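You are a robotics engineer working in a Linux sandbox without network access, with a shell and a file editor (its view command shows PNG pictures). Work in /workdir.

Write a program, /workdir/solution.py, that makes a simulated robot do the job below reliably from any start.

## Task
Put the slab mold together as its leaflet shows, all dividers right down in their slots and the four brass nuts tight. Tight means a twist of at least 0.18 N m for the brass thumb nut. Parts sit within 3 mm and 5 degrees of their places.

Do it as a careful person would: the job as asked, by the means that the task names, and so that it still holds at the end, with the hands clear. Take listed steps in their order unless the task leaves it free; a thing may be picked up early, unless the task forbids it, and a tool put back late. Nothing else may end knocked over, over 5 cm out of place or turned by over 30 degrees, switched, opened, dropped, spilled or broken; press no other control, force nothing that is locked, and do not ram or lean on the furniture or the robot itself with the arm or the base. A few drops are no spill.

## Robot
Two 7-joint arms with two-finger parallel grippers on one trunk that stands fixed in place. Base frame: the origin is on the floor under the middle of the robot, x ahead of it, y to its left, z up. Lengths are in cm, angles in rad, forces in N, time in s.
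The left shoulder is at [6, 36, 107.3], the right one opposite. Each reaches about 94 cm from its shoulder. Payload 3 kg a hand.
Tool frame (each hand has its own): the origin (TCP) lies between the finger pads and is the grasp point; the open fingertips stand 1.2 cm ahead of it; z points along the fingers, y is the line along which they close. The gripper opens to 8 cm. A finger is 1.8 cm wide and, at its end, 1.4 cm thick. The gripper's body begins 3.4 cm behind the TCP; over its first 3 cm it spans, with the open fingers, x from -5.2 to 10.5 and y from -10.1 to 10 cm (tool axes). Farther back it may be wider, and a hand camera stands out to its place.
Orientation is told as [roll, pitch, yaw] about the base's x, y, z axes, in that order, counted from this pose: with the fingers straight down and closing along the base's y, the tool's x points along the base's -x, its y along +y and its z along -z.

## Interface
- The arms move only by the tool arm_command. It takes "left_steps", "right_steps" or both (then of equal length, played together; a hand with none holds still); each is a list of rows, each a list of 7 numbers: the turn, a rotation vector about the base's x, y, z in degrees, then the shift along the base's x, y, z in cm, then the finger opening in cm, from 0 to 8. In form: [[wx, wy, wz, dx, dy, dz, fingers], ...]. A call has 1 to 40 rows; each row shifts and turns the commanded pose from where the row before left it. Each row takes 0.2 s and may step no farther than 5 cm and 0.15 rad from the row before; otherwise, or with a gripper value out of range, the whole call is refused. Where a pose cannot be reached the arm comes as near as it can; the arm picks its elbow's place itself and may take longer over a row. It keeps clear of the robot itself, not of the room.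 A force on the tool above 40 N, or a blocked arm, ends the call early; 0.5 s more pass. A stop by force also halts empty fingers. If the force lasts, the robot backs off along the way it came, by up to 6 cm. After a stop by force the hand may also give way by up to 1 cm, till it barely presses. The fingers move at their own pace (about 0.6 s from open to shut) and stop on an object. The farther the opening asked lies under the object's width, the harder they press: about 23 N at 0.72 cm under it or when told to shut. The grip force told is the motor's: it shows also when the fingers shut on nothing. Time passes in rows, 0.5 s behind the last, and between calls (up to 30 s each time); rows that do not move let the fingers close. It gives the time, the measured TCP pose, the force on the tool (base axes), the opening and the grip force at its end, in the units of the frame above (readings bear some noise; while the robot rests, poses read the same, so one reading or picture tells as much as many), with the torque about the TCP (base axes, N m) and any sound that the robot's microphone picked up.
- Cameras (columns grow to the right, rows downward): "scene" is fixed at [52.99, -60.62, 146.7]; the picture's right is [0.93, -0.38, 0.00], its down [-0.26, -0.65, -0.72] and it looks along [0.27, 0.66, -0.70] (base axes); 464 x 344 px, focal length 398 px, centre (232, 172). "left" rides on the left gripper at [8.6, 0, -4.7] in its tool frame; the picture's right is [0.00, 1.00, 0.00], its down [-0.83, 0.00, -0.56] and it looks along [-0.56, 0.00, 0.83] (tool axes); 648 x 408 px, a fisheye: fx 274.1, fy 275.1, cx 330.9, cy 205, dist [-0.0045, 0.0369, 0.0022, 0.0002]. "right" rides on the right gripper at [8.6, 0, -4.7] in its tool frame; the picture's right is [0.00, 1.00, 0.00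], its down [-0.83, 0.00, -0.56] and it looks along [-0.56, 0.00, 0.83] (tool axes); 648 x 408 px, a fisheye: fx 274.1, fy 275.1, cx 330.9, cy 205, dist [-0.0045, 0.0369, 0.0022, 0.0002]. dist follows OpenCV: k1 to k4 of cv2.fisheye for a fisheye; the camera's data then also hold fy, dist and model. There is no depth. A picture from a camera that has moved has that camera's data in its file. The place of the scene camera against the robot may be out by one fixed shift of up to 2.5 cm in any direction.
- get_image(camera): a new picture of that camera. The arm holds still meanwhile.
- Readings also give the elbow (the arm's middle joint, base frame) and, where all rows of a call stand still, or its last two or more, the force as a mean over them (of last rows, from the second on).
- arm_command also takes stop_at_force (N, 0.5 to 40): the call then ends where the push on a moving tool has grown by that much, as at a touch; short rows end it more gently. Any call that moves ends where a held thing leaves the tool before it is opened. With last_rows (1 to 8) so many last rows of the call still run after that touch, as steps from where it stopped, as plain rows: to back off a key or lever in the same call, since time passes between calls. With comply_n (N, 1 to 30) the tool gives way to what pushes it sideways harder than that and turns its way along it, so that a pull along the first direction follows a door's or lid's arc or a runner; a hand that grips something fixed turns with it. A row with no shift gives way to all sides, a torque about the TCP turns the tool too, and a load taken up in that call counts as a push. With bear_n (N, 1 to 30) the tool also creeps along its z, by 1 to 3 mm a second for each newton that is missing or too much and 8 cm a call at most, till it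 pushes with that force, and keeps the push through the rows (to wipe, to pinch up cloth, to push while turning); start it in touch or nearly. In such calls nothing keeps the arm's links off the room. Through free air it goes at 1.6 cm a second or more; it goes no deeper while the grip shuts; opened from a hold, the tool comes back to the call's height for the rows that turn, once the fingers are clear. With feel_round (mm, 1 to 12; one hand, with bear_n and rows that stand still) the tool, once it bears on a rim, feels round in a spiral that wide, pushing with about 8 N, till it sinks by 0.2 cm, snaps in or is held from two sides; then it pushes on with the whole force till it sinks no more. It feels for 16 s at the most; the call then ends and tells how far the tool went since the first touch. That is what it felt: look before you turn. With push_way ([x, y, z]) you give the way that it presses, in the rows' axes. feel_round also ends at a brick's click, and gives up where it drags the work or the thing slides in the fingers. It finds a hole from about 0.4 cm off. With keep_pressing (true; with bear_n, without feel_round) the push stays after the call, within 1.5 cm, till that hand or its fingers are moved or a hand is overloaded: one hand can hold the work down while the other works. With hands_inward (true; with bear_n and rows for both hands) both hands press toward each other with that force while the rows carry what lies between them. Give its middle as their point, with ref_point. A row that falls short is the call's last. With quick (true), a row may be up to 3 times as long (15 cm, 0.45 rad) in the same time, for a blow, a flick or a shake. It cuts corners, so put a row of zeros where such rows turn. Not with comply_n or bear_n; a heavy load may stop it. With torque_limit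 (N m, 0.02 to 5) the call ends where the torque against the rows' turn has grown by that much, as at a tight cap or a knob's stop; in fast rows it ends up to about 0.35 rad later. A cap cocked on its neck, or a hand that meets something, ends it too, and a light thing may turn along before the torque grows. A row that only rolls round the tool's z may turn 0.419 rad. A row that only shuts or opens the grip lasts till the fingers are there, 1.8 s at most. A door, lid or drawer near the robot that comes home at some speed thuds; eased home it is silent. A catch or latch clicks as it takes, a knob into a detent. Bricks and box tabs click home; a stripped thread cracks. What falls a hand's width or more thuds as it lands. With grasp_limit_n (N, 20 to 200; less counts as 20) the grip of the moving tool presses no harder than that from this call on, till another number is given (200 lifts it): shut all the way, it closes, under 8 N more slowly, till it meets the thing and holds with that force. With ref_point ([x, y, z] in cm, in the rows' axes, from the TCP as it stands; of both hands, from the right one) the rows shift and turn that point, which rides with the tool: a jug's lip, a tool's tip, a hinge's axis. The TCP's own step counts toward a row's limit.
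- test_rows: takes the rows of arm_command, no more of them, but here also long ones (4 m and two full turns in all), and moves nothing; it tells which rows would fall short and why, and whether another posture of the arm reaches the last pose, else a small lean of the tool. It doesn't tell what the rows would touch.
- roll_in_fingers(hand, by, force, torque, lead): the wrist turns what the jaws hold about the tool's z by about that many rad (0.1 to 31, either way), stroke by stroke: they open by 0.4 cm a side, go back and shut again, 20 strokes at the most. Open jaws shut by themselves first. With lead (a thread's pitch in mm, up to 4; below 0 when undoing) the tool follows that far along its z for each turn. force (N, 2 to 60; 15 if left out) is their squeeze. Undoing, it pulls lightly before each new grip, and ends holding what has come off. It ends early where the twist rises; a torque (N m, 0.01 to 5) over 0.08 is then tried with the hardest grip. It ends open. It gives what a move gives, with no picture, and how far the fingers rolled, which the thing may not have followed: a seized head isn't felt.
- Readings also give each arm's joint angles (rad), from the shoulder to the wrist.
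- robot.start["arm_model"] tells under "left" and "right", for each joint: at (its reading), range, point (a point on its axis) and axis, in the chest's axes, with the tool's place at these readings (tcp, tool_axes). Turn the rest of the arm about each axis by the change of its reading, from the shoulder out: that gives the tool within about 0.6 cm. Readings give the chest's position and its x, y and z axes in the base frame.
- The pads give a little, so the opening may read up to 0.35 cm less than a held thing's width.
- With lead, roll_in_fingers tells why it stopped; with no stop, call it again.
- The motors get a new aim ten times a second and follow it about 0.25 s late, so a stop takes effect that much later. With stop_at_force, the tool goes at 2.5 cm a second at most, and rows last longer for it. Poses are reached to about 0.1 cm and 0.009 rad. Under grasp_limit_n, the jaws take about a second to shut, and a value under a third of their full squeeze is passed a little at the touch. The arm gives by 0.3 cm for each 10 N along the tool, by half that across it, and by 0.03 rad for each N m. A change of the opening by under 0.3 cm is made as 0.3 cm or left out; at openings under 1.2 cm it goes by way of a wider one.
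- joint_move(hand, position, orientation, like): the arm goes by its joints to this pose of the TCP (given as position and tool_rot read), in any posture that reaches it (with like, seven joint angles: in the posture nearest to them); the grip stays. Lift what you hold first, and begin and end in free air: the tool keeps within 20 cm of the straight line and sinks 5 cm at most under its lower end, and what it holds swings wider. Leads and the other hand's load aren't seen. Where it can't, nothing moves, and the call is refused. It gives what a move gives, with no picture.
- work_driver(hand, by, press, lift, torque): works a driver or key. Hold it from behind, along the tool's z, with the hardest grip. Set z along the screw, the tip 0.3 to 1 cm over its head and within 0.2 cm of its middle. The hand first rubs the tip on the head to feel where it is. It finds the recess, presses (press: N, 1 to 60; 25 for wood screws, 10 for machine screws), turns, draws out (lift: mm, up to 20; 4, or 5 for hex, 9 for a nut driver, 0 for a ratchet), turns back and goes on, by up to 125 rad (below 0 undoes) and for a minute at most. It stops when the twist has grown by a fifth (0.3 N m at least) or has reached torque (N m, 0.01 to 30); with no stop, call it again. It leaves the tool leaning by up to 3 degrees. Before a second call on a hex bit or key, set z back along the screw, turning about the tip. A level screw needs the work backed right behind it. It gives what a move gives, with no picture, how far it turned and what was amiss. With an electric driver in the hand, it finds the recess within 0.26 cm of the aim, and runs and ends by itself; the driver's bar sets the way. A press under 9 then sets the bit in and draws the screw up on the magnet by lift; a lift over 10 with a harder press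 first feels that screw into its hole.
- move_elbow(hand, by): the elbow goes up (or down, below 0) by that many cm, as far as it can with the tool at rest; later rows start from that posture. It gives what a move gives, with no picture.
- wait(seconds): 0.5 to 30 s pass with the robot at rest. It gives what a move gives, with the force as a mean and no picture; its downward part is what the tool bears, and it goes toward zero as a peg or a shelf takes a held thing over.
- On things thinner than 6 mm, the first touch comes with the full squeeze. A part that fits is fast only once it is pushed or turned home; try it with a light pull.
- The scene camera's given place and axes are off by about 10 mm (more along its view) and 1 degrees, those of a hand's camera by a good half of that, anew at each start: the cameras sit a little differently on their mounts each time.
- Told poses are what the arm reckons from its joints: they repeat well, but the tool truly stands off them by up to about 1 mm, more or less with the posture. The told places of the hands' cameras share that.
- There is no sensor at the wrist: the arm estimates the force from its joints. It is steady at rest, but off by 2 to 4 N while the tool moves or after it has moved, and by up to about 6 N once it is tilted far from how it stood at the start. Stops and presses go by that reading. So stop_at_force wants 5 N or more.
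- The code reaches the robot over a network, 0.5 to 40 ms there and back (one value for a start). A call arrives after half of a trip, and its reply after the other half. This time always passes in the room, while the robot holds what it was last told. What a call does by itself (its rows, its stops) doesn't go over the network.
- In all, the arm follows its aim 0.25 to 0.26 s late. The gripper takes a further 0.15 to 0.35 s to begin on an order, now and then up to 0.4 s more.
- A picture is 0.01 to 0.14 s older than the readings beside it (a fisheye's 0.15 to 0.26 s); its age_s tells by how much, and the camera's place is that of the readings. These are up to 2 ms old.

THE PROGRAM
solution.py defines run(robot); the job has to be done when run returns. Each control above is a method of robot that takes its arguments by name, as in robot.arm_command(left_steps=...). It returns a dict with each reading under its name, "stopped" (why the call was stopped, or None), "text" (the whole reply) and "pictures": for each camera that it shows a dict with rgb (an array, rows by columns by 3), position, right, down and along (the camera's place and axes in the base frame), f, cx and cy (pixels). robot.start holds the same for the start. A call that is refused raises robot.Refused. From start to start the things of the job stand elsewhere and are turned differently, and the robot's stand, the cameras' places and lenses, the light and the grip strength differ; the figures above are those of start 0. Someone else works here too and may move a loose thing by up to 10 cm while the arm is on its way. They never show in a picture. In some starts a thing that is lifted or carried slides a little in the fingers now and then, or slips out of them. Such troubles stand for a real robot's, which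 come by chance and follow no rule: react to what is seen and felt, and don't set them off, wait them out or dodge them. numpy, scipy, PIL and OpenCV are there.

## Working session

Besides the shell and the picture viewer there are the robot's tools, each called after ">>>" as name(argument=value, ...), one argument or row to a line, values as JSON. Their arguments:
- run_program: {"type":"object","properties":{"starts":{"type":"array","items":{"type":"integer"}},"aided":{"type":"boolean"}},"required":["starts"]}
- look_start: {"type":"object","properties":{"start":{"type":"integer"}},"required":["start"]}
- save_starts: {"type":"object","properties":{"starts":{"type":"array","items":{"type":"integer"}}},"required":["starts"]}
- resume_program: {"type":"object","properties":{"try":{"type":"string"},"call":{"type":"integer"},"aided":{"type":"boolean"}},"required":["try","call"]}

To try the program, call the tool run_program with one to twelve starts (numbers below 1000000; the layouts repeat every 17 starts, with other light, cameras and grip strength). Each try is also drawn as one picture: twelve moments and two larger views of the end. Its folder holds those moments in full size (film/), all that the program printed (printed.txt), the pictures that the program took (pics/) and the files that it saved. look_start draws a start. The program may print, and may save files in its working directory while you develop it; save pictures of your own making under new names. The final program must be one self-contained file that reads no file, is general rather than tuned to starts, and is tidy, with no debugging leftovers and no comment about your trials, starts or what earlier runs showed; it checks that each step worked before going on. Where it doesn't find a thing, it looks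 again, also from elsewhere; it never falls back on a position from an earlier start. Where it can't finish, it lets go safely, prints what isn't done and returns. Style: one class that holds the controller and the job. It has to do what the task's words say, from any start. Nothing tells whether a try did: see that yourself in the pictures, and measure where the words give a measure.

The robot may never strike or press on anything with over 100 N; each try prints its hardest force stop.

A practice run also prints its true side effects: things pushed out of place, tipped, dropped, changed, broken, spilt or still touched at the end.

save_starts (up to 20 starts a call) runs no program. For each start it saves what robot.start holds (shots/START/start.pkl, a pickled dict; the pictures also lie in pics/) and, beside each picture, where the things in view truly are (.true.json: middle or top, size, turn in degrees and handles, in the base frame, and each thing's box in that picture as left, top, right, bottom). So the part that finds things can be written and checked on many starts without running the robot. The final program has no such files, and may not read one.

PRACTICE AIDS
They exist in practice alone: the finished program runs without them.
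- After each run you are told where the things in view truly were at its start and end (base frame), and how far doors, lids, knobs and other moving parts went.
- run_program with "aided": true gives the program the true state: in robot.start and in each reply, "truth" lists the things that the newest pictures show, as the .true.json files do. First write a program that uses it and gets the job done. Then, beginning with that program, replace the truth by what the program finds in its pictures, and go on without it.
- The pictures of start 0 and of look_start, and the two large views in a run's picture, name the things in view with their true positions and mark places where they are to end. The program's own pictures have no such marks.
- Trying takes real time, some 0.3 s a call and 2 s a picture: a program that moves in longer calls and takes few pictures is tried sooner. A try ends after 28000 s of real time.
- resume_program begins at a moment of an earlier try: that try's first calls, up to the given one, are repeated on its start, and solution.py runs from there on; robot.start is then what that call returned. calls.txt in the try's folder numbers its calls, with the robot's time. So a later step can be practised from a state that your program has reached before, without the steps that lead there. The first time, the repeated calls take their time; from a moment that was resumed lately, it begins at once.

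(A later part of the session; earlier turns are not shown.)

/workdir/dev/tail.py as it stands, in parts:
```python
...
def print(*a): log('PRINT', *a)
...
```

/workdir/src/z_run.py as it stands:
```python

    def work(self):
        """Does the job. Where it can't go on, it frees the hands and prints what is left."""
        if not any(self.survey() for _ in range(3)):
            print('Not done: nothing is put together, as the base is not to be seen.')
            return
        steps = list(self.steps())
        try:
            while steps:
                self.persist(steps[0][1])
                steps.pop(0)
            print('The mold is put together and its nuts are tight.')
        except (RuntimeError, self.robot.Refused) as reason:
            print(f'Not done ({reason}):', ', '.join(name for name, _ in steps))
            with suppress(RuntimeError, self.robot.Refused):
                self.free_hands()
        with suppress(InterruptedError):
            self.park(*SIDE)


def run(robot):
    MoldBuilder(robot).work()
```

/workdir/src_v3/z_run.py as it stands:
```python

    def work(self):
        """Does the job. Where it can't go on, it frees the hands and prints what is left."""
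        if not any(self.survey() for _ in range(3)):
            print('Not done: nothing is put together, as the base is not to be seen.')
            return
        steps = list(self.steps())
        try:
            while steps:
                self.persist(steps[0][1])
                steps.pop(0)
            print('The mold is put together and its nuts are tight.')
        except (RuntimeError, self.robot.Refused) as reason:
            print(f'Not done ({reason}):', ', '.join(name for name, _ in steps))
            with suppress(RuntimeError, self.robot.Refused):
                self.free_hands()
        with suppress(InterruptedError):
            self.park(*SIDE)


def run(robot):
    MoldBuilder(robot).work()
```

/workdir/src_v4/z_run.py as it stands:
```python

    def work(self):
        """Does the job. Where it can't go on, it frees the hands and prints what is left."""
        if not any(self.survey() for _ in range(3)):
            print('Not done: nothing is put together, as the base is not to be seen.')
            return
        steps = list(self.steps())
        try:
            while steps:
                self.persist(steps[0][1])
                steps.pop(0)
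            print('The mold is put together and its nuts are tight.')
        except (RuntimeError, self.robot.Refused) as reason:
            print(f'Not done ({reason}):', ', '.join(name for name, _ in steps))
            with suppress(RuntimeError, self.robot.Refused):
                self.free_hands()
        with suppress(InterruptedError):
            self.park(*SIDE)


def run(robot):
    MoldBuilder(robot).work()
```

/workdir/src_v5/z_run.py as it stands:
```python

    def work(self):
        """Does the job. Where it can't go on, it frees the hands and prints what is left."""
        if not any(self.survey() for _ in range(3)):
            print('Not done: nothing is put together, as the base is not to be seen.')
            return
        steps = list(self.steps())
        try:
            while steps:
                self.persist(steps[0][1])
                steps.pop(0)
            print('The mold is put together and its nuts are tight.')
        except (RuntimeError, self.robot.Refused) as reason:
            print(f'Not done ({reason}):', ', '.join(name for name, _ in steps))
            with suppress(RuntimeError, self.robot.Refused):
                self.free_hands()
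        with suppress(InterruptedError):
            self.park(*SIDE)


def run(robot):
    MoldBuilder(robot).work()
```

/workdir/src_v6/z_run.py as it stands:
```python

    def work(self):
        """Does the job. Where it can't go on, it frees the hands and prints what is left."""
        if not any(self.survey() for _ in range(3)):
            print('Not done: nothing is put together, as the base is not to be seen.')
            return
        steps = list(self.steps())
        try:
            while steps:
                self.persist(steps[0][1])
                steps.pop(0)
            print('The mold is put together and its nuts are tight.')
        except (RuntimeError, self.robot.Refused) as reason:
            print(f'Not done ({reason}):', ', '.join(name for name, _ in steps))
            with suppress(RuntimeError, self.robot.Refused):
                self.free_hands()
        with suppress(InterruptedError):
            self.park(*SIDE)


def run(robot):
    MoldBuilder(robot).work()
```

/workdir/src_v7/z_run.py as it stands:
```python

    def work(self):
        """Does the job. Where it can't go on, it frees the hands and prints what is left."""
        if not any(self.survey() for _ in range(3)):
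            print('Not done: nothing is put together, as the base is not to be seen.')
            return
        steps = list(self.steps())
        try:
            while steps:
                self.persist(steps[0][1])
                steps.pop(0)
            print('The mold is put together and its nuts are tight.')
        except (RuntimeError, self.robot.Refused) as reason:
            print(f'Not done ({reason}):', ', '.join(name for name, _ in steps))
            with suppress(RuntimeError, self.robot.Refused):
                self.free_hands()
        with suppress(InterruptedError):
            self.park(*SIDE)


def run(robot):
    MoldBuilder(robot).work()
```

>>> run_program(
  starts=[87,88,89,90,91,92,93,94,95,96,97,98],
)

```text
start 87: the program ran to its end; ended at 2862 s after 1230 calls; force stops 0; side effects: none; picture: runs/029_start87/film.png
truly, at the start (base frame, cm): long mold wall middle [80.1, 26.6, 76.0], turned 0.0 degrees; short mold wall middle [63.6, -6.6, 76.0], turned 64.0 degrees; long divider middle [78.0, -9.9, 77.5], turned 3.0 degrees; long mold wall middle [81.8, 30.3, 76.0], turned 0.0 degrees; short mold wall middle [63.0, 17.9, 76.0], turned 68.0 degrees; long divider middle [78.2, -13.2, 77.5], turned 3.0 degrees; cross divider middle [78.4, -16.5, 77.5], turned 3.0 degrees; cross divider middle [78.6, -19.8, 77.5], turned 3.0 degrees; cross divider middle [78.8, -23.0, 77.5], turned 3.0 degrees; cross divider middle [79.0, -26.3, 77.5], turned 3.0 degrees; brass thumb nut middle [66.3, 38.8, 74.7], turned 113.0 degrees; brass thumb nut middle [62.0, 33.9, 74.7], turned 78.0 degrees; brass thumb nut middle [84.1, 41.7, 74.7], turned -68.0 degrees; brass thumb nut middle [92.6, 39.2, 74.7], turned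 148.0 degrees; purple soap wedge middle [65.1, 45.8, 76.2], turned -179.0 degrees; purple soap wedge middle [64.7, 53.3, 76.2], turned 3.0 degrees
truly, at the end (base frame, cm): long mold wall middle [87.0, 6.8, 78.2], turned -91.0 degrees; short mold wall middle [80.1, 16.4, 78.2], turned -1.0 degrees; long divider middle [82.1, 6.9, 79.1], turned 90.0 degrees; long mold wall middle [73.2, 7.0, 78.2], turned 89.0 degrees; short mold wall middle [80.0, -2.7, 78.2], turned 179.0 degrees; long divider middle [78.0, 6.9, 79.1], turned 90.0 degrees; cross divider middle [80.0, 1.4, 79.1], turned -1.0 degrees; cross divider middle [80.1, 12.4, 79.1], turned -1.0 degrees; cross divider middle [80.1, 8.7, 79.1], turned -1.0 degrees; cross divider middle [80.1, 5.0, 79.1], turned -1.0 degrees; brass thumb nut middle [73.0, -4.3, 80.9], turned -70.0 degrees; brass thumb nut middle [73.3, 18.1, 80.9], turned 63.0 degrees; brass thumb nut middle [87.1, 18.0, 80.9], turned -144.0 degrees; brass thumb nut middle [86.8, -4.4, 80.9], turned 100.0 degrees; flower drying board middle [77.2, 54.5, 74.9], turned -90.0 degrees; big yellow soap peony middle [80.5, 61.1, 76.1], turned -90.0 degrees
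Trying again: a nut slipped out of the fingers
Trying again: a nut slipped out of the fingers
The mold is put together and its nuts are tight.

start 88: the program ran to its end; ended at 2243 s after 1041 calls; force stops 0; side effects: none; picture: runs/029_start88/film.png
truly, at the start (base frame, cm): long mold wall middle [70.4, 23.8, 76.0], turned -180.0 degrees; short mold wall middle [66.5, 0.9, 76.0], turned -86.0 degrees; long divider middle [80.1, -11.2, 77.5], turned 9.0 degrees; long mold wall middle [75.6, 30.4, 76.0], turned 8.0 degrees; short mold wall middle [67.6, -14.7, 76.0], turned -93.0 degrees; long divider middle [80.6, -14.5, 77.5], turned 9.0 degrees; cross divider middle [81.1, -17.7, 77.5], turned 9.0 degrees; cross divider middle [81.6, -21.0, 77.5], turned 9.0 degrees; cross divider middle [82.1, -24.3, 77.5], turned 9.0 degrees; cross divider middle [82.6, -27.5, 77.5], turned 9.0 degrees; brass thumb nut middle [59.5, 33.9, 74.7], turned 15.0 degrees; brass thumb nut middle [73.4, 38.4, 74.7], turned 10.0 degrees; brass thumb nut middle [84.0, 41.1, 74.7], turned -169.0 degrees; brass thumb nut middle [92.4, 26.0, 74.7], turned 174.0 degrees; purple soap wedge middle [65.1, 45.8, 76.2], turned -179.0 degrees; red soap peony middle [73.9, 47.9, 76.1], turned 50.0 degrees
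truly, at the end (base frame, cm): long mold wall middle [87.0, 7.0, 78.2], turned -90.0 degrees; short mold wall middle [80.0, 16.5, 78.2], turned 0.0 degrees; long divider middle [82.1, 6.9, 79.1], turned 90.0 degrees; long mold wall middle [73.1, 6.9, 78.2], turned 90.0 degrees; short mold wall middle [80.1, -2.7, 78.2], turned -180.0 degrees; long divider middle [78.0, 6.9, 79.1], turned 90.0 degrees; cross divider middle [80.1, 5.1, 79.1], turned 0.0 degrees; cross divider middle [80.1, 1.5, 79.1], turned 0.0 degrees; cross divider middle [80.0, 8.8, 79.1], turned 0.0 degrees; cross divider middle [80.0, 12.4, 79.1], turned 0.0 degrees; brass thumb nut middle [73.0, 18.0, 80.9], turned -42.0 degrees; brass thumb nut middle [73.2, -4.4, 80.9], turned 3.0 degrees; brass thumb nut middle [86.8, 18.1, 80.9], turned 95.0 degrees; brass thumb nut middle [87.0, -4.3, 80.9], turned 115.0 degrees; flower drying board middle [77.2, 54.5, 74.9], turned -90.0 degrees; red soap peony middle [80.5, 54.5, 76.1], turned 120.0 degrees
The mold is put together and its nuts are tight.

start 89: the program ran to its end; ended at 3298 s after 1506 calls; force stops 0; side effects: none; picture: runs/029_start89/film.png
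truly, at the start (base frame, cm): long mold wall middle [78.3, 24.2, 76.0], turned 4.0 degrees; short mold wall middle [65.5, 5.4, 76.0], turned -113.0 degrees; long divider middle [78.3, -12.7, 77.5], turned 0.0 degrees; long mold wall middle [84.4, 29.6, 76.0], turned -2.0 degrees; short mold wall middle [59.2, 19.6, 76.0], turned 85.0 degrees; long divider middle [78.3, -16.0, 77.5], turned 0.0 degrees; cross divider middle [78.4, -19.3, 77.5], turned 0.0 degrees; cross divider middle [78.4, -22.6, 77.5], turned 0.0 degrees; cross divider middle [78.4, -25.9, 77.5], turned 0.0 degrees; cross divider middle [78.4, -29.2, 77.5], turned 0.0 degrees; brass thumb nut middle [69.6, 35.2, 74.7], turned -112.0 degrees; brass thumb nut middle [64.1, 35.5, 74.7], turned 170.0 degrees; brass thumb nut middle [83.0, 38.0, 74.7], turned -151.0 degrees; brass thumb nut middle [92.4, 36.8, 74.7], turned -104.0 degrees; purple soap wedge middle [65.1, 45.8, 76.2], turned -179.0 degrees; purple soap wedge middle [64.7, 53.3, 76.2], turned 3.0 degrees
truly, at the end (base frame, cm): long mold wall middle [73.1, 6.9, 78.2], turned 90.0 degrees; short mold wall middle [80.0, 16.5, 78.2], turned 0.0 degrees; long divider middle [82.1, 6.9, 79.1], turned 90.0 degrees; long mold wall middle [87.0, 6.9, 78.2], turned -90.0 degrees; short mold wall middle [80.1, -2.7, 78.2], turned -180.0 degrees; long divider middle [78.0, 6.9, 79.1], turned 90.0 degrees; cross divider middle [80.1, 1.4, 79.1], turned 0.0 degrees; cross divider middle [80.0, 5.1, 79.1], turned 0.0 degrees; cross divider middle [80.0, 12.4, 79.1], turned 0.0 degrees; cross divider middle [80.0, 8.7, 79.1], turned 0.0 degrees; brass thumb nut middle [73.2, -4.3, 80.9], turned -163.0 degrees; brass thumb nut middle [73.1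, 18.1, 80.9], turned 154.0 degrees; brass thumb nut middle [86.9, 18.2, 80.9], turned 110.0 degrees; brass thumb nut middle [87.0, -4.2, 80.9], turned -72.0 degrees; purple soap wedge middle [65.1, 45.8, 76.2], turned -179.0 degrees; red soap peony middle [73.9, 47.9, 76.1], turned 50.0 degrees
Trying again: the way to the mold is blocked
Trying again: a nut slipped out of the fingers
Trying again: a nut slipped out of the fingers
The mold is put together and its nuts are tight.

start 90: the program ran to its end; ended at 2553 s after 1145 calls; force stops 0; side effects: none; picture: runs/029_start90/film.png
truly, at the start (base frame, cm): long mold wall middle [79.4, 23.2, 76.0], turned -4.0 degrees; short mold wall middle [65.6, -2.3, 76.0], turned 84.0 degrees; long divider middle [71.4, -12.2, 77.5], turned 4.0 degrees; long mold wall middle [78.1, 29.6, 76.0], turned -3.0 degrees; short mold wall middle [63.3, 13.7, 76.0], turned 58.0 degrees; long divider middle [71.6, -15.5, 77.5], turned 4.0 degrees; cross divider middle [71.9, -18.8, 77.5], turned 4.0 degrees; cross divider middle [72.1, -22.1, 77.5], turned 4.0 degrees; cross divider middle [72.3, -25.4, 77.5], turned 4.0 degrees; cross divider middle [72.5, -28.7, 77.5], turned 4.0 degrees; brass thumb nut middle [62.2, 34.0, 74.7], turned -159.0 degrees; brass thumb nut middle [74.0, 36.6, 74.7], turned 130.0 degrees; brass thumb nut middle [68.3, 36.1, 74.7], turned 111.0 degrees; brass thumb nut middle [93.6, 32.0, 74.7], turned 83.0 degrees; divider holder middle [72.0, -20.5, 74.9], turned -86.0 degrees; purple soap wedge middle [65.1, 45.8, 76.2], turned -179.0 degrees
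truly, at the end (base frame, cm): long mold wall middle [73.2, 6.8, 78.2], turned 89.0 degrees; short mold wall middle [80.0, -2.9, 78.2], turned 180.0 degrees; long divider middle [82.2, 6.8, 79.1], turned 89.0 degrees; long mold wall middle [87.1, 6.7, 78.2], turned -90.0 degrees; short mold wall middle [80.4, 16.4, 78.2], turned -1.0 degrees; long divider middle [78.1, 6.8, 79.1], turned 89.0 degrees; cross divider middle [80.1, 5.0, 79.1], turned 0.0 degrees; cross divider middle [80.3, 12.2, 79.1], turned 0.0 degrees; cross divider middle [80.2, 8.6, 79.1], turned 0.0 degrees; cross divider middle [80.1, 1.3, 79.1], turned -1.0 degrees; brass thumb nut middle [87.1, 17.9, 80.9], turned -170.0 degrees; brass thumb nut middle [73.1, -4.4, 80.9], turned 75.0 degrees; brass thumb nut middle [73.3, 18.0, 80.9], turned 52.0 degrees; brass thumb nut middle [86.9, -4.5, 80.9], turned 24.0 degrees; purple soap wedge middle [65.1, 45.8, 76.2], turned -179.0 degrees; red soap peony middle [73.9, 47.9, 76.1], turned 50.0 degrees
Trying again: a nut is not where it was
The mold is put together and its nuts are tight.

start 91: the program ran to its end; ended at 2329 s after 1047 calls; force stops 0; side effects: none; picture: runs/029_start91/film.png
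truly, at the start (base frame, cm): long mold wall middle [88.7, 23.4, 76.0], turned 2.0 degrees; short mold wall middle [60.5, -7.7, 76.0], turned -83.0 degrees; long divider middle [74.7, -11.7, 77.5], turned -15.0 degrees; long mold wall middle [87.7, 29.1, 76.0], turned -1.0 degrees; short mold wall middle [63.0, 10.9, 76.0], turned 96.0 degrees; long divider middle [73.9, -14.9, 77.5], turned -15.0 degrees; cross divider middle [73.0, -18.1, 77.5], turned -15.0 degrees; cross divider middle [72.2, -21.3, 77.5], turned -15.0 degrees; cross divider middle [71.4, -24.5, 77.5], turned -15.0 degrees; cross divider middle [70.6, -27.7, 77.5], turned -15.0 degrees; brass thumb nut middle [61.2, 38.0, 74.7], turned -29.0 degrees; brass thumb nut middle [72.7, 23.7, 74.7], turned -176.0 degrees; brass thumb nut middle [74.6, 39.7, 74.7], turned 70.0 degrees; brass thumb nut middle [71.8, 31.9, 74.7], turned 73.0 degrees; divider holder middle [72.6, -19.7, 74.9], turned -105.0 degrees; purple soap wedge middle [65.1, 45.8, 76.2], turned -179.0 degrees
truly, at the end (base frame, cm): long mold wall middle [86.9, 6.8, 78.2], turned -90.0 degrees; short mold wall middle [80.0, 16.4, 78.2], turned 0.0 degrees; long divider middle [82.0, 6.8, 79.1], turned 90.0 degrees; long mold wall middle [73.0, 6.8, 78.2], turned 90.0 degrees; short mold wall middle [79.9, -2.8, 78.2], turned -180.0 degrees; long divider middle [77.9, 6.8, 79.1], turned 90.0 degrees; cross divider middle [80.0, 5.0, 79.1], turned 0.0 degrees; cross divider middle [80.0, 12.3, 79.1], turned 0.0 degrees; cross divider middle [80.0, 8.6, 79.1], turned 0.0 degrees; cross divider middle [79.9, 1.3, 79.1], turned 0.0 degrees; brass thumb nut middle [73.0, -4.4, 80.9], turned -177.0 degrees; brass thumb nut middle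 [86.8, -4.5, 80.9], turned -15.0 degrees; brass thumb nut middle [86.9, 17.9, 80.9], turned 16.0 degrees; brass thumb nut middle [73.1, 18.0, 80.9], turned 19.0 degrees; purple soap wedge middle [65.1, 45.8, 76.2], turned -179.0 degrees; red soap peony middle [73.9, 54.5, 76.1], turned -20.0 degrees
The mold is put together and its nuts are tight.

start 92: the program ran to its end; ended at 3443 s after 1547 calls; force stops 0; side effects: none; picture: runs/029_start92/film.png
truly, at the start (base frame, cm): long mold wall middle [81.9, 22.9, 76.0], turned 1.0 degrees; short mold wall middle [63.0, -10.8, 76.0], turned -106.0 degrees; long divider middle [83.3, -10.8, 77.5], turned 0.0 degrees; long mold wall middle [79.3, 27.0, 76.0], turned -1.0 degrees; short mold wall middle [64.6, 12.4, 76.0], turned -62.0 degrees; long divider middle [83.3, -14.1, 77.5], turned 0.0 degrees; cross divider middle [83.3, -17.4, 77.5], turned 0.0 degrees; cross divider middle [83.3, -20.7, 77.5], turned 0.0 degrees; cross divider middle [83.3, -24.0, 77.5], turned 0.0 degrees; cross divider middle [83.3, -27.3, 77.5], turned 0.0 degrees; brass thumb nut middle [62.2, 35.4, 74.7], turned -113.0 degrees; brass thumb nut middle [76.1, 38.3, 74.7], turned 97.0 degrees; brass thumb nut middle [86.2, 32.6, 74.7], turned -50.0 degrees; brass thumb nut middle [86.3, 39.7, 74.7], turned -177.0 degrees; purple soap wedge middle [65.1, 45.8, 76.2], turned -179.0 degrees; purple soap wedge middle [64.7, 53.3, 76.2], turned 3.0 degrees
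truly, at the end (base frame, cm): long mold wall middle [87.1, 6.7, 78.2], turned -91.0 degrees; short mold wall middle [80.3, 16.4, 78.2], turned -1.0 degrees; long divider middle [82.1, 6.8, 79.1], turned 89.0 degrees; long mold wall middle [73.2, 6.9, 78.2], turned 89.0 degrees; short mold wall middle [80.0, -2.8, 78.2], turned 179.0 degrees; long divider middle [78.0, 6.8, 79.1], turned 89.0 degrees; cross divider middle [80.2, 12.3, 79.1], turned -1.0 degrees; cross divider middle [80.1, 5.0, 79.1], turned -1.0 degrees; cross divider middle [80.1, 8.6, 79.1], turned -1.0 degrees; cross divider middle [80.0, 1.3, 79.1], turned -1.0 degrees; brass thumb nut middle [73.3, 18.0, 80.9], turned -130.0 degrees; brass thumb nut middle [73.1, -4.4, 80.9], turned -101.0 degrees; brass thumb nut middle [86.9, -4.6, 80.9], turned -18.0 degrees; brass thumb nut middle [87.1, 17.8, 80.9], turned 15.0 degrees; purple soap wedge middle [65.1, 45.8, 76.2], turned -179.0 degrees; red soap peony middle [73.9, 47.9, 76.1], turned 50.0 degrees
Trying again: a nut is not where it was
Trying again: a nut is not to be found
The mold is put together and its nuts are tight.

start 93: the program ran to its end; ended at 3336 s after 1510 calls; force stops 0; side effects: none; picture: runs/029_start93/film.png
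truly, at the start (base frame, cm): long mold wall middle [87.5, 25.7, 76.0], turned 1.0 degrees; short mold wall middle [67.3, -6.0, 76.0], turned 103.0 degrees; long divider middle [82.3, -9.3, 77.5], turned -1.0 degrees; long mold wall middle [81.0, 30.8, 76.0], turned 2.0 degrees; short mold wall middle [64.5, 14.4, 76.0], turned -135.0 degrees; long divider middle [82.3, -12.6, 77.5], turned -1.0 degrees; cross divider middle [82.2, -15.9, 77.5], turned -1.0 degrees; cross divider middle [82.2, -19.2, 77.5], turned -1.0 degrees; cross divider middle [82.1, -22.5, 77.5], turned -1.0 degrees; cross divider middle [82.1, -25.8, 77.5], turned -1.0 degrees; brass thumb nut middle [66.5, 39.1, 74.7], turned -163.0 degrees; brass thumb nut middle [63.0, 23.2, 74.7], turned 125.0 degrees; brass thumb nut middle [76.7, 39.5, 74.7], turned -11.0 degrees; brass thumb nut middle [90.9, 42.9, 74.7], turned -115.0 degrees; purple soap wedge middle [65.1, 45.8, 76.2], turned -179.0 degrees; purple soap wedge middle [64.7, 53.3, 76.2], turned 3.0 degrees
truly, at the end (base frame, cm): long mold wall middle [86.9, 6.7, 78.2], turned -90.0 degrees; short mold wall middle [79.9, -2.8, 78.2], turned 180.0 degrees; long divider middle [82.0, 6.8, 79.1], turned 89.0 degrees; long mold wall middle [73.0, 6.9, 78.2], turned 90.0 degrees; short mold wall middle [80.1, 16.4, 78.2], turned -1.0 degrees; long divider middle [77.9, 6.8, 79.1], turned 89.0 degrees; cross divider middle [80.1, 12.3, 79.1], turned 0.0 degrees; cross divider middle [80.1, 8.6, 79.1], turned 0.0 degrees; cross divider middle [80.0, 5.0, 79.1], turned 0.0 degrees; cross divider middle [80.0, 1.3, 79.1], turned -1.0 degrees; brass thumb nut middle [73.1, 18.0, 80.9], turned 139.0 degrees; brass thumb nut middle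 [72.9, -4.4, 80.9], turned 115.0 degrees; brass thumb nut middle [86.9, 17.9, 80.9], turned -112.0 degrees; brass thumb nut middle [86.7, -4.5, 80.9], turned -162.0 degrees; purple soap wedge middle [65.1, 45.8, 76.2], turned -179.0 degrees; red soap peony middle [73.9, 47.9, 76.1], turned 50.0 degrees
Trying again: a long wall slipped out of the fingers
Trying again: a nut slipped out of the fingers
The mold is put together and its nuts are tight.

start 94: the program ran to its end; ended at 2172 s after 1038 calls; force stops 0; side effects: none; picture: runs/029_start94/film.png
truly, at the start (base frame, cm): long mold wall middle [79.1, 24.3, 76.0], turned 1.0 degrees; short mold wall middle [90.8, -21.3, 76.0], turned 84.0 degrees; long divider middle [75.5, -13.1, 77.5], turned 6.0 degrees; long mold wall middle [82.3, 29.0, 76.0], turned 5.0 degrees; short mold wall middle [66.0, 13.1, 76.0], turned 78.0 degrees; long divider middle [75.8, -16.3, 77.5], turned 6.0 degrees; cross divider middle [76.1, -19.6, 77.5], turned 6.0 degrees; cross divider middle [76.4, -22.9, 77.5], turned 6.0 degrees; cross divider middle [76.8, -26.2, 77.5], turned 6.0 degrees; cross divider middle [77.1, -29.5, 77.5], turned 6.0 degrees; brass thumb nut middle [65.6, 33.3, 74.7], turned -170.0 degrees; brass thumb nut middle [73.7, 34.4, 74.7], turned 154.0 degrees; brass thumb nut middle [81.4, 33.7, 74.7], turned -1.0 degrees; brass thumb nut middle [87.3, 40.3, 74.7], turned 75.0 degrees; purple soap wedge middle [64.7, 68.3, 76.2], turned -2.0 degrees; purple soap wedge middle [65.1, 60.8, 76.2], turned 178.0 degrees
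truly, at the end (base frame, cm): long mold wall middle [87.1, 6.6, 78.2], turned -90.0 degrees; short mold wall middle [80.1, -3.0, 78.2], turned 180.0 degrees; long divider middle [82.2, 6.6, 79.1], turned 90.0 degrees; long mold wall middle [73.2, 6.7, 78.2], turned 89.0 degrees; short mold wall middle [80.3, 16.2, 78.2], turned 0.0 degrees; long divider middle [78.1, 6.7, 79.1], turned 90.0 degrees; cross divider middle [80.2, 1.1, 79.1], turned 0.0 degrees; cross divider middle [80.2, 4.8, 79.1], turned 0.0 degrees; cross divider middle [80.2, 8.5, 79.1], turned 0.0 degrees; cross divider middle [80.2, 12.1, 79.1], turned 0.0 degrees; brass thumb nut middle [87.1, 17.7, 80.9], turned 139.0 degrees; brass thumb nut middle [73.1, -4.6, 80.9], turned 103.0 degrees; brass thumb nut middle [73.3, 17.8, 80.9], turned -57.0 degrees; brass thumb nut middle [86.9, -4.7, 80.9], turned 14.0 degrees; purple soap wedge middle [65.1, 45.8, 76.2], turned -179.0 degrees; flower drying board middle [77.2, 54.5, 74.9], turned -90.0 degrees
The mold is put together and its nuts are tight.

start 95: the program ran to its end; ended at 2851 s after 1181 calls; force stops 0; side effects: none; picture: runs/029_start95/film.png
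truly, at the start (base frame, cm): long mold wall middle [84.0, 23.7, 76.0], turned -3.0 degrees; short mold wall middle [64.2, -5.2, 76.0], turned 34.0 degrees; long divider middle [74.6, -12.6, 77.5], turned 2.0 degrees; long mold wall middle [93.1, 38.9, 76.0], turned 63.0 degrees; short mold wall middle [63.6, 12.8, 76.0], turned -56.0 degrees; long divider middle [74.8, -15.9, 77.5], turned 2.0 degrees; cross divider middle [74.9, -19.2, 77.5], turned 2.0 degrees; cross divider middle [75.0, -22.5, 77.5], turned 2.0 degrees; cross divider middle [75.1, -25.8, 77.5], turned 2.0 degrees; cross divider middle [75.3, -29.1, 77.5], turned 2.0 degrees; brass thumb nut middle [62.9, 26.0, 74.7], turned 163.0 degrees; brass thumb nut middle [72.2, 35.9, 74.7], turned 37.0 degrees; brass thumb nut middle [76.4, 28.5, 74.7], turned -159.0 degrees; brass thumb nut middle [78.7, 34.4, 74.7], turned 9.0 degrees; divider holder middle [74.9, -20.8, 74.9], turned -88.0 degrees; purple soap wedge middle [65.1, 45.8, 76.2], turned -179.0 degrees
truly, at the end (base frame, cm): long mold wall middle [73.2, 7.0, 78.2], turned 90.0 degrees; short mold wall middle [80.0, -2.7, 78.2], turned 180.0 degrees; long divider middle [82.1, 7.0, 79.1], turned 90.0 degrees; long mold wall middle [87.1, 6.9, 78.2], turned -90.0 degrees; short mold wall middle [80.2, 16.5, 78.2], turned 0.0 degrees; long divider middle [78.0, 7.0, 79.1], turned 90.0 degrees; cross divider middle [80.1, 1.5, 79.1], turned 0.0 degrees; cross divider middle [80.1, 8.8, 79.1], turned 0.0 degrees; cross divider middle [80.1, 12.5, 79.1], turned 0.0 degrees; cross divider middle [80.1, 5.2, 79.1], turned 0.0 degrees; brass thumb nut middle [73.2, -4.3, 80.9], turned 108.0 degrees; brass thumb nut middle [87.0, -4.3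, 80.9], turned 14.0 degrees; brass thumb nut middle [87.0, 18.1, 80.9], turned 140.0 degrees; brass thumb nut middle [73.2, 18.1, 80.9], turned -42.0 degrees; purple soap wedge middle [65.1, 45.8, 76.2], turned -179.0 degrees; purple soap wedge middle [64.7, 53.3, 76.2], turned 3.0 degrees
Trying again: a nut is not where it was
The mold is put together and its nuts are tight.

start 96: the program ran to its end; ended at 2592 s after 1272 calls; force stops 0; side effects: none; picture: runs/029_start96/film.png
truly, at the start (base frame, cm): long mold wall middle [80.6, 25.0, 76.0], turned -9.0 degrees; short mold wall middle [66.3, -14.2, 76.0], turned 77.0 degrees; long divider middle [82.2, -11.9, 77.5], turned 13.0 degrees; long mold wall middle [79.2, 30.9, 76.0], turned -2.0 degrees; short mold wall middle [63.9, 18.8, 76.0], turned -84.0 degrees; long divider middle [83.0, -15.1, 77.5], turned 13.0 degrees; cross divider middle [83.7, -18.4, 77.5], turned 13.0 degrees; cross divider middle [84.4, -21.6, 77.5], turned 13.0 degrees; cross divider middle [85.2, -24.8, 77.5], turned 13.0 degrees; cross divider middle [85.9, -28.0, 77.5], turned 13.0 degrees; brass thumb nut middle [70.6, 36.3, 74.7], turned -2.0 degrees; brass thumb nut middle [75.3, 36.3, 74.7], turned -164.0 degrees; brass thumb nut middle [80.5, 36.8, 74.7], turned 86.0 degrees; brass thumb nut middle [92.3, 38.4, 74.7], turned 110.0 degrees; purple soap wedge middle [64.7, 68.3, 76.2], turned -2.0 degrees; purple soap wedge middle [65.1, 60.8, 76.2], turned 178.0 degrees
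truly, at the end (base frame, cm): long mold wall middle [87.0, 6.8, 78.2], turned -90.0 degrees; short mold wall middle [80.0, -2.8, 78.2], turned -180.0 degrees; long divider middle [78.0, 6.8, 79.1], turned 89.0 degrees; long mold wall middle [73.0, 6.8, 78.2], turned 90.0 degrees; short mold wall middle [80.2, 16.4, 78.2], turned 0.0 degrees; long divider middle [82.1, 6.8, 79.1], turned 89.0 degrees; cross divider middle [80.0, 1.4, 79.1], turned 0.0 degrees; cross divider middle [80.1, 8.6, 79.1], turned 0.0 degrees; cross divider middle [80.1, 12.3, 79.1], turned 0.0 degrees; cross divider middle [80.0, 5.0, 79.1], turned 0.0 degrees; brass thumb nut middle [86.9, 18.0, 80.9], turned -14.0 degrees; brass thumb nut middle [73.1, -4.3, 80.9], turned 137.0 degrees; brass thumb nut middle [73.1, 18.1, 80.9], turned 27.0 degrees; brass thumb nut middle [86.9, -4.4, 80.9], turned 49.0 degrees; purple soap wedge middle [65.1, 45.8, 76.2], turned -179.0 degrees; purple soap wedge middle [64.7, 53.3, 76.2], turned 3.0 degrees
Trying again: a nut is not where it was
The mold is put together and its nuts are tight.

start 97: the program ran to its end; ended at 2299 s after 1090 calls; force stops 0; side effects: none; picture: runs/029_start97/film.png
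truly, at the start (base frame, cm): long mold wall middle [76.9, 25.5, 76.0], turned -2.0 degrees; short mold wall middle [58.2, 16.4, 76.0], turned -89.0 degrees; long divider middle [70.5, -11.2, 77.5], turned 0.0 degrees; long mold wall middle [81.0, 30.3, 76.0], turned 0.0 degrees; short mold wall middle [64.1, 8.8, 76.0], turned -62.0 degrees; long divider middle [70.5, -14.5, 77.5], turned 0.0 degrees; cross divider middle [70.5, -17.8, 77.5], turned 0.0 degrees; cross divider middle [70.5, -21.1, 77.5], turned 0.0 degrees; cross divider middle [70.6, -24.4, 77.5], turned 0.0 degrees; cross divider middle [70.6, -27.7, 77.5], turned 0.0 degrees; brass thumb nut middle [65.4, 35.0, 74.7], turned -111.0 degrees; brass thumb nut middle [82.1, 41.0, 74.7], turned -25.0 degrees; brass thumb nut middle [77.2, 34.9, 74.7], turned -25.0 degrees; brass thumb nut middle [92.6, 37.3, 74.7], turned 74.0 degrees; divider holder middle [70.5, -19.4, 74.9], turned -90.0 degrees; purple soap wedge middle [65.1, 45.8, 76.2], turned -179.0 degrees
truly, at the end (base frame, cm): long mold wall middle [87.1, 7.0, 78.2], turned -89.0 degrees; short mold wall middle [80.3, -2.7, 78.2], turned -180.0 degrees; long divider middle [82.2, 6.9, 79.1], turned 91.0 degrees; long mold wall middle [73.2, 6.9, 78.2], turned 91.0 degrees; short mold wall middle [80.1, 16.5, 78.2], turned 0.0 degrees; long divider middle [78.1, 6.9, 79.1], turned 91.0 degrees; cross divider middle [80.1, 12.4, 79.1], turned 0.0 degrees; cross divider middle [80.2, 8.7, 79.1], turned 0.0 degrees; cross divider middle [80.2, 1.4, 79.1], turned 0.0 degrees; cross divider middle [80.2, 5.1, 79.1], turned 0.0 degrees; brass thumb nut middle [73.1, 18.0, 80.9], turned -168.0 degrees; brass thumb nut middle [86.9,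 18.1, 80.9], turned -78.0 degrees; brass thumb nut middle [73.3, -4.4, 80.9], turned -80.0 degrees; brass thumb nut middle [87.1, -4.3, 80.9], turned 24.0 degrees; red soap peony middle [73.9, 47.9, 76.1], turned 50.0 degrees; flower drying board middle [77.2, 54.5, 74.9], turned -90.0 degrees
The mold is put together and its nuts are tight.

start 98: the program ran to its end; ended at 2626 s after 1360 calls; force stops 0; side effects: none; picture: runs/029_start98/film.png
truly, at the start (base frame, cm): long mold wall middle [72.6, 25.5, 76.0], turned -173.0 degrees; short mold wall middle [63.6, -15.9, 76.0], turned -73.0 degrees; long divider middle [81.3, -11.8, 77.5], turned 12.0 degrees; long mold wall middle [85.6, 31.7, 76.0], turned 3.0 degrees; short mold wall middle [63.5, 17.1, 76.0], turned 149.0 degrees; long divider middle [82.0, -15.0, 77.5], turned 12.0 degrees; cross divider middle [82.7, -18.3, 77.5], turned 12.0 degrees; cross divider middle [83.4, -21.5, 77.5], turned 12.0 degrees; cross divider middle [84.2, -24.7, 77.5], turned 12.0 degrees; cross divider middle [84.9, -27.9, 77.5], turned 12.0 degrees; brass thumb nut middle [64.7, 32.3, 74.7], turned 127.0 degrees; brass thumb nut middle [64.5, 38.9, 74.7], turned -25.0 degrees; brass thumb nut middle [81.8, 38.1, 74.7], turned -93.0 degrees; brass thumb nut middle [91.8, 38.1, 74.7], turned -27.0 degrees; purple soap wedge middle [64.7, 68.3, 76.2], turned -2.0 degrees; purple soap wedge middle [65.1, 60.8, 76.2], turned 178.0 degrees
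truly, at the end (base frame, cm): long mold wall middle [87.0, 6.7, 78.2], turned -90.0 degrees; short mold wall middle [80.0, -2.9, 78.2], turned 180.0 degrees; long divider middle [82.1, 6.7, 79.1], turned 90.0 degrees; long mold wall middle [73.1, 6.8, 78.2], turned 90.0 degrees; short mold wall middle [80.1, 16.3, 78.2], turned 0.0 degrees; long divider middle [78.0, 6.8, 79.1], turned 90.0 degrees; cross divider middle [80.0, 1.3, 79.1], turned 0.0 degrees; cross divider middle [80.0, 4.9, 79.1], turned 0.0 degrees; cross divider middle [80.1, 8.6, 79.1], turned 0.0 degrees; cross divider middle [80.1, 12.2, 79.1], turned 0.0 degrees; brass thumb nut middle [73.1, -4.5, 80.9], turned 72.0 degrees; brass thumb nut middle [87.0, 17.8, 80.9], turned 14.0 degrees; brass thumb nut middle [73.2, 17.9, 80.9], turned -147.0 degrees; brass thumb nut middle [86.9, -4.6, 80.9], turned -23.0 degrees; purple soap wedge middle [65.1, 45.8, 76.2], turned -179.0 degrees; purple soap wedge middle [64.7, 53.3, 76.2], turned 3.0 degrees
Trying again: a nut slipped out of the fingers
The mold is put together and its nuts are tight.
```

```bash
cd /workdir && ls runs | tail -14 | tr '\n' ' '; echo; ls runs/029_start87; ls runs/029_start87/film; tail -5 runs/029_start87/calls.txt; cat runs/029_start87/printed.txt; md5sum solution.py; cat src/[a-y]_*.py src/z_run.py | md5sum; ls runs/029_start87/pics | tail -8
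```

```text
027_start84 028_start76 029_start87 029_start88 029_start89 029_start90 029_start91 029_start92 029_start93 029_start94 029_start95 029_start96 029_start97 029_start98 
calls.txt
film
film.png
pics
printed.txt
solution.py
00_0s.png
01_54s.png
02_105s.png
03_256s.png
04_394s.png
05_601s.png
06_827s.png
07_1027s.png
08_1267s.png
09_1927s.png
10_2399s.png
11_2862s.png
1226 2855.6 s arm_command
1227 2857.3 s arm_command
1228 2858.4 s wait
1229 2858.4 s get_image
1230 2861.9 s joint_move
Trying again: a nut slipped out of the fingers
Trying again: a nut slipped out of the fingers
The mold is put together and its nuts are tight.
7f476f1a675f28ff5522a1931c378b22  solution.py
7f476f1a675f28ff5522a1931c378b22  -
977_left.json
977_left.png
982_left.json
982_left.png
988_left.json
988_left.png
993_left.json
993_left.png
```

View /workdir/runs/029_start92/film.png

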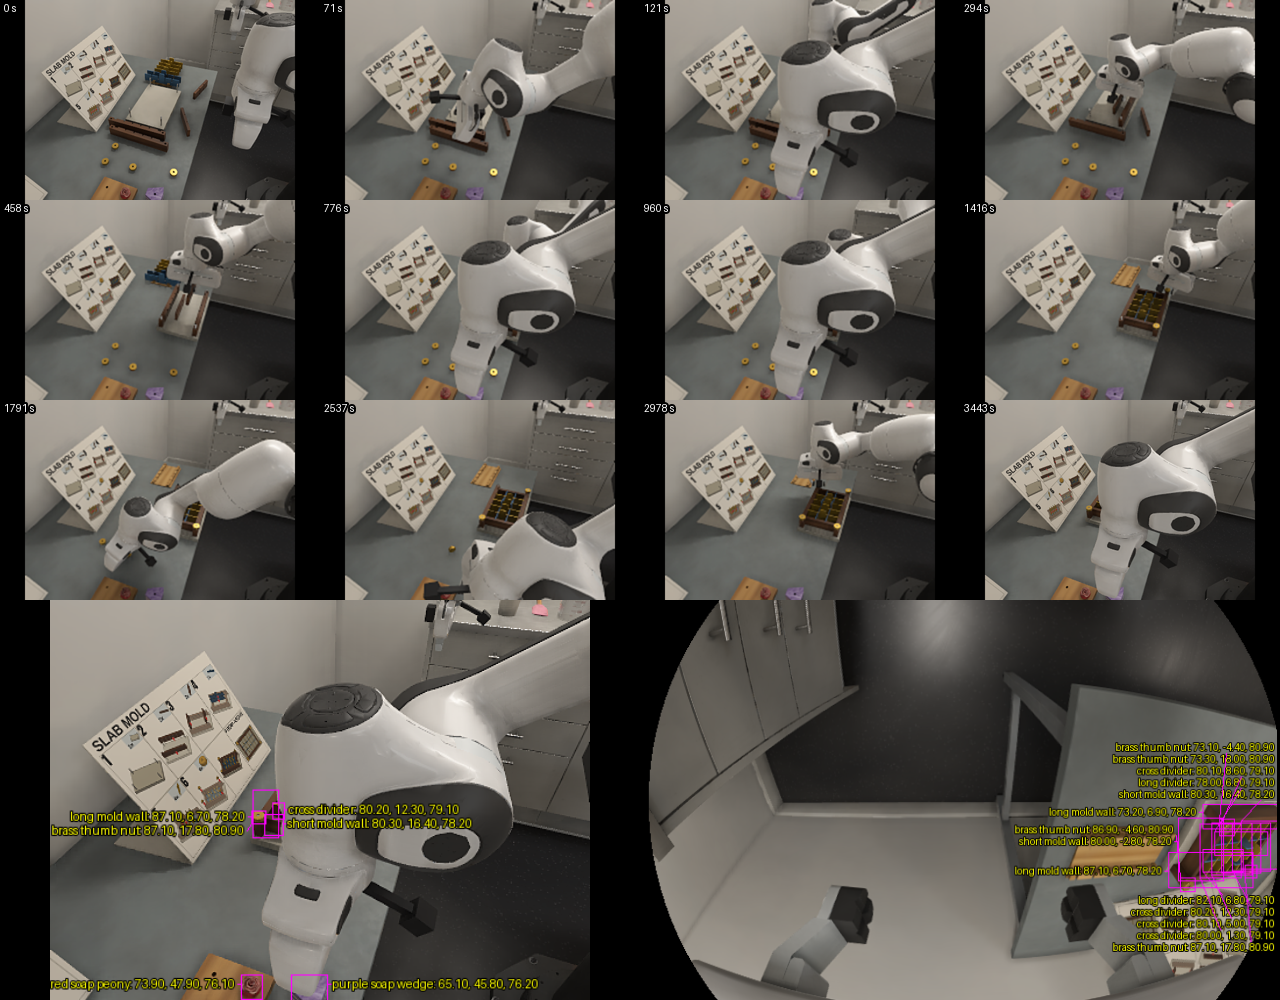

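```bash
cd /workdir && cat > /tmp/chk.py <<'E'
import numpy as np
# end truth of run 029: long, short, blue, yellow (x,y,yaw), nuts (x,y); all z were 78.2 / 79.1 / 80.9
D={
87:("87 6.8 -91 73.2 7 89","80.1 16.4 -1 80 -2.7 179","82.1 6.9 90 78 6.9 90","80 1.4 -1 80.1 12.4 -1 80.1 8.7 -1 80.1 5 -1","73 -4.3 73.3 18.1 87.1 18 86.8 -4.4"),
88:("87 7 -90 73.1 6.9 90","80 16.5 0 80.1 -2.7 -180","82.1 6.9 90 78 6.9 90","80.1 5.1 0 80.1 1.5 0 80 8.8 0 80 12.4 0","73 18 73.2 -4.4 86.8 18.1 87 -4.3"),
89:("73.1 6.9 90 87 6.9 -90","80 16.5 0 80.1 -2.7 -180","82.1 6.9 90 78 6.9 90","80.1 1.4 0 80 5.1 0 80 12.4 0 80 8.7 0","73.2 -4.3 73.1 18.1 86.9 18.2 87 -4.2"),
90:("73.2 6.8 89 87.1 6.7 -90","80 -2.9 180 80.4 16.4 -1","82.2 6.8 89 78.1 6.8 89","80.1 5 0 80.3 12.2 0 80.2 8.6 0 80.1 1.3 -1","87.1 17.9 73.1 -4.4 73.3 18 86.9 -4.5"),
91:("86.9 6.8 -90 73 6.8 90","80 16.4 0 79.9 -2.8 -180","82 6.8 90 77.9 6.8 90","80 5 0 80 12.3 0 80 8.6 0 79.9 1.3 0","73 -4.4 86.8 -4.5 86.9 17.9 73.1 18"),
92:("87.1 6.7 -91 73.2 6.9 89","80.3 16.4 -1 80 -2.8 179","82.1 6.8 89 78 6.8 89","80.2 12.3 -1 80.1 5 -1 80.1 8.6 -1 80 1.3 -1","73.3 18 73.1 -4.4 86.9 -4.6 87.1 17.8"),
93:("86.9 6.7 -90 73 6.9 90","79.9 -2.8 180 80.1 16.4 -1","82 6.8 89 77.9 6.8 89","80.1 12.3 0 80.1 8.6 0 80 5 0 80 1.3 -1","73.1 18 72.9 -4.4 86.9 17.9 86.7 -4.5"),
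94:("87.1 6.6 -90 73.2 6.7 89","80.1 -3 180 80.3 16.2 0","82.2 6.6 90 78.1 6.7 90","80.2 1.1 0 80.2 4.8 0 80.2 8.5 0 80.2 12.1 0","87.1 17.7 73.1 -4.6 73.3 17.8 86.9 -4.7"),
95:("73.2 7 90 87.1 6.9 -90","80 -2.7 180 80.2 16.5 0","82.1 7 90 78 7 90","80.1 1.5 0 80.1 8.8 0 80.1 12.5 0 80.1 5.2 0","73.2 -4.3 87 -4.3 87 18.1 73.2 18.1"),
96:("87 6.8 -90 73 6.8 90","80 -2.8 -180 80.2 16.4 0","78 6.8 89 82.1 6.8 89","80 1.4 0 80.1 8.6 0 80.1 12.3 0 80 5 0","86.9 18 73.1 -4.3 73.1 18.1 86.9 -4.4"),
97:("87.1 7 -89 73.2 6.9 91","80.3 -2.7 -180 80.1 16.5 0","82.2 6.9 91 78.1 6.9 91","80.1 12.4 0 80.2 8.7 0 80.2 1.4 0 80.2 5.1 0","73.1 18 86.9 18.1 73.3 -4.4 87.1 -4.3"),
98:("87 6.7 -90 73.1 6.8 90","80 -2.9 180 80.1 16.3 0","82.1 6.7 90 78 6.8 90","80 1.3 0 80 4.9 0 80.1 8.6 0 80.1 12.2 0","73.1 -4.5 87 17.8 73.2 17.9 86.9 -4.6")}
P=[[(-6.9,90),(6.9,-90)],[(9.6j,0),(-9.6j,180)],[(-2.05,90),(2.05,90)],[(y*1j,0) for y in(-5.49,-1.83,1.83,5.49)]]
for s,v in D.items():
    n=np.array(v[4].split(),float).reshape(-1,2)@[1,1j]; c=n.mean(); r=n-c
    ideal=np.sign(r.real)*6.9+1j*np.sign(r.imag)*11.2; a=np.angle((r*ideal.conj()).sum())
    d=[];t=[]
    for k in range(4):
        used=set()
        for x,y,yaw in np.array(v[k].split(),float).reshape(-1,3):
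            p=(x+1j*y-c)*np.exp(-1j*a); j=min(range(len(P[k])),key=lambda j:abs(P[k][j][0]-p)); used.add(j)
            d.append(abs(P[k][j][0]-p)); per=360 if k<2 else 180
            t.append(abs((yaw-np.degrees(a)-P[k][j][1]+per/2)%per-per/2))
        assert len(used)==len(P[k])
    print(s,'worst part %.1f mm, %.1f deg; mold %.1f mm from home'%(10*max(d),max(t),10*abs(c-80-6.8j)))
E
python /tmp/chk.py
python - <<'E'
import glob,cv2,numpy as np,os
ims=[]
for s in range(87,99):
    f=max(glob.glob(f'/workdir/runs/029_start{s}/pics/*.png'),key=lambda f:int(os.path.basename(f).split('_')[0]))
    im=cv2.resize(cv2.imread(f),(486,306),interpolation=cv2.INTER_AREA); cv2.putText(im,str(s),(5,22),0,.7,(255,255,255),2); ims.append(im)
cv2.imwrite('/tmp/m.png',np.vstack([np.hstack(ims[i:i+3]) for i in range(0,12,3)]))
E
grep -il "force" runs/029_start*/calls.txt runs/029_start*/printed.txt
```

```text
87 worst part 0.9 mm, 0.7 deg; mold 0.7 mm from home
88 worst part 1.5 mm, 0.5 deg; mold 0.5 mm from home
89 worst part 1.0 mm, 0.3 deg; mold 1.6 mm from home
90 worst part 2.2 mm, 0.5 deg; mold 1.1 mm from home
91 worst part 1.0 mm, 0.3 deg; mold 0.7 mm from home
92 worst part 1.4 mm, 0.4 deg; mold 1.4 mm from home
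93 worst part 1.9 mm, 0.5 deg; mold 1.1 mm from home
94 worst part 1.5 mm, 0.5 deg; mold 2.7 mm from home
95 worst part 1.3 mm, 0.0 deg; mold 1.4 mm from home
96 worst part 1.9 mm, 0.9 deg; mold 0.5 mm from home
97 worst part 1.4 mm, 0.5 deg; mold 1.1 mm from home
98 worst part 1.4 mm, 0.3 deg; mold 1.6 mm from home
```

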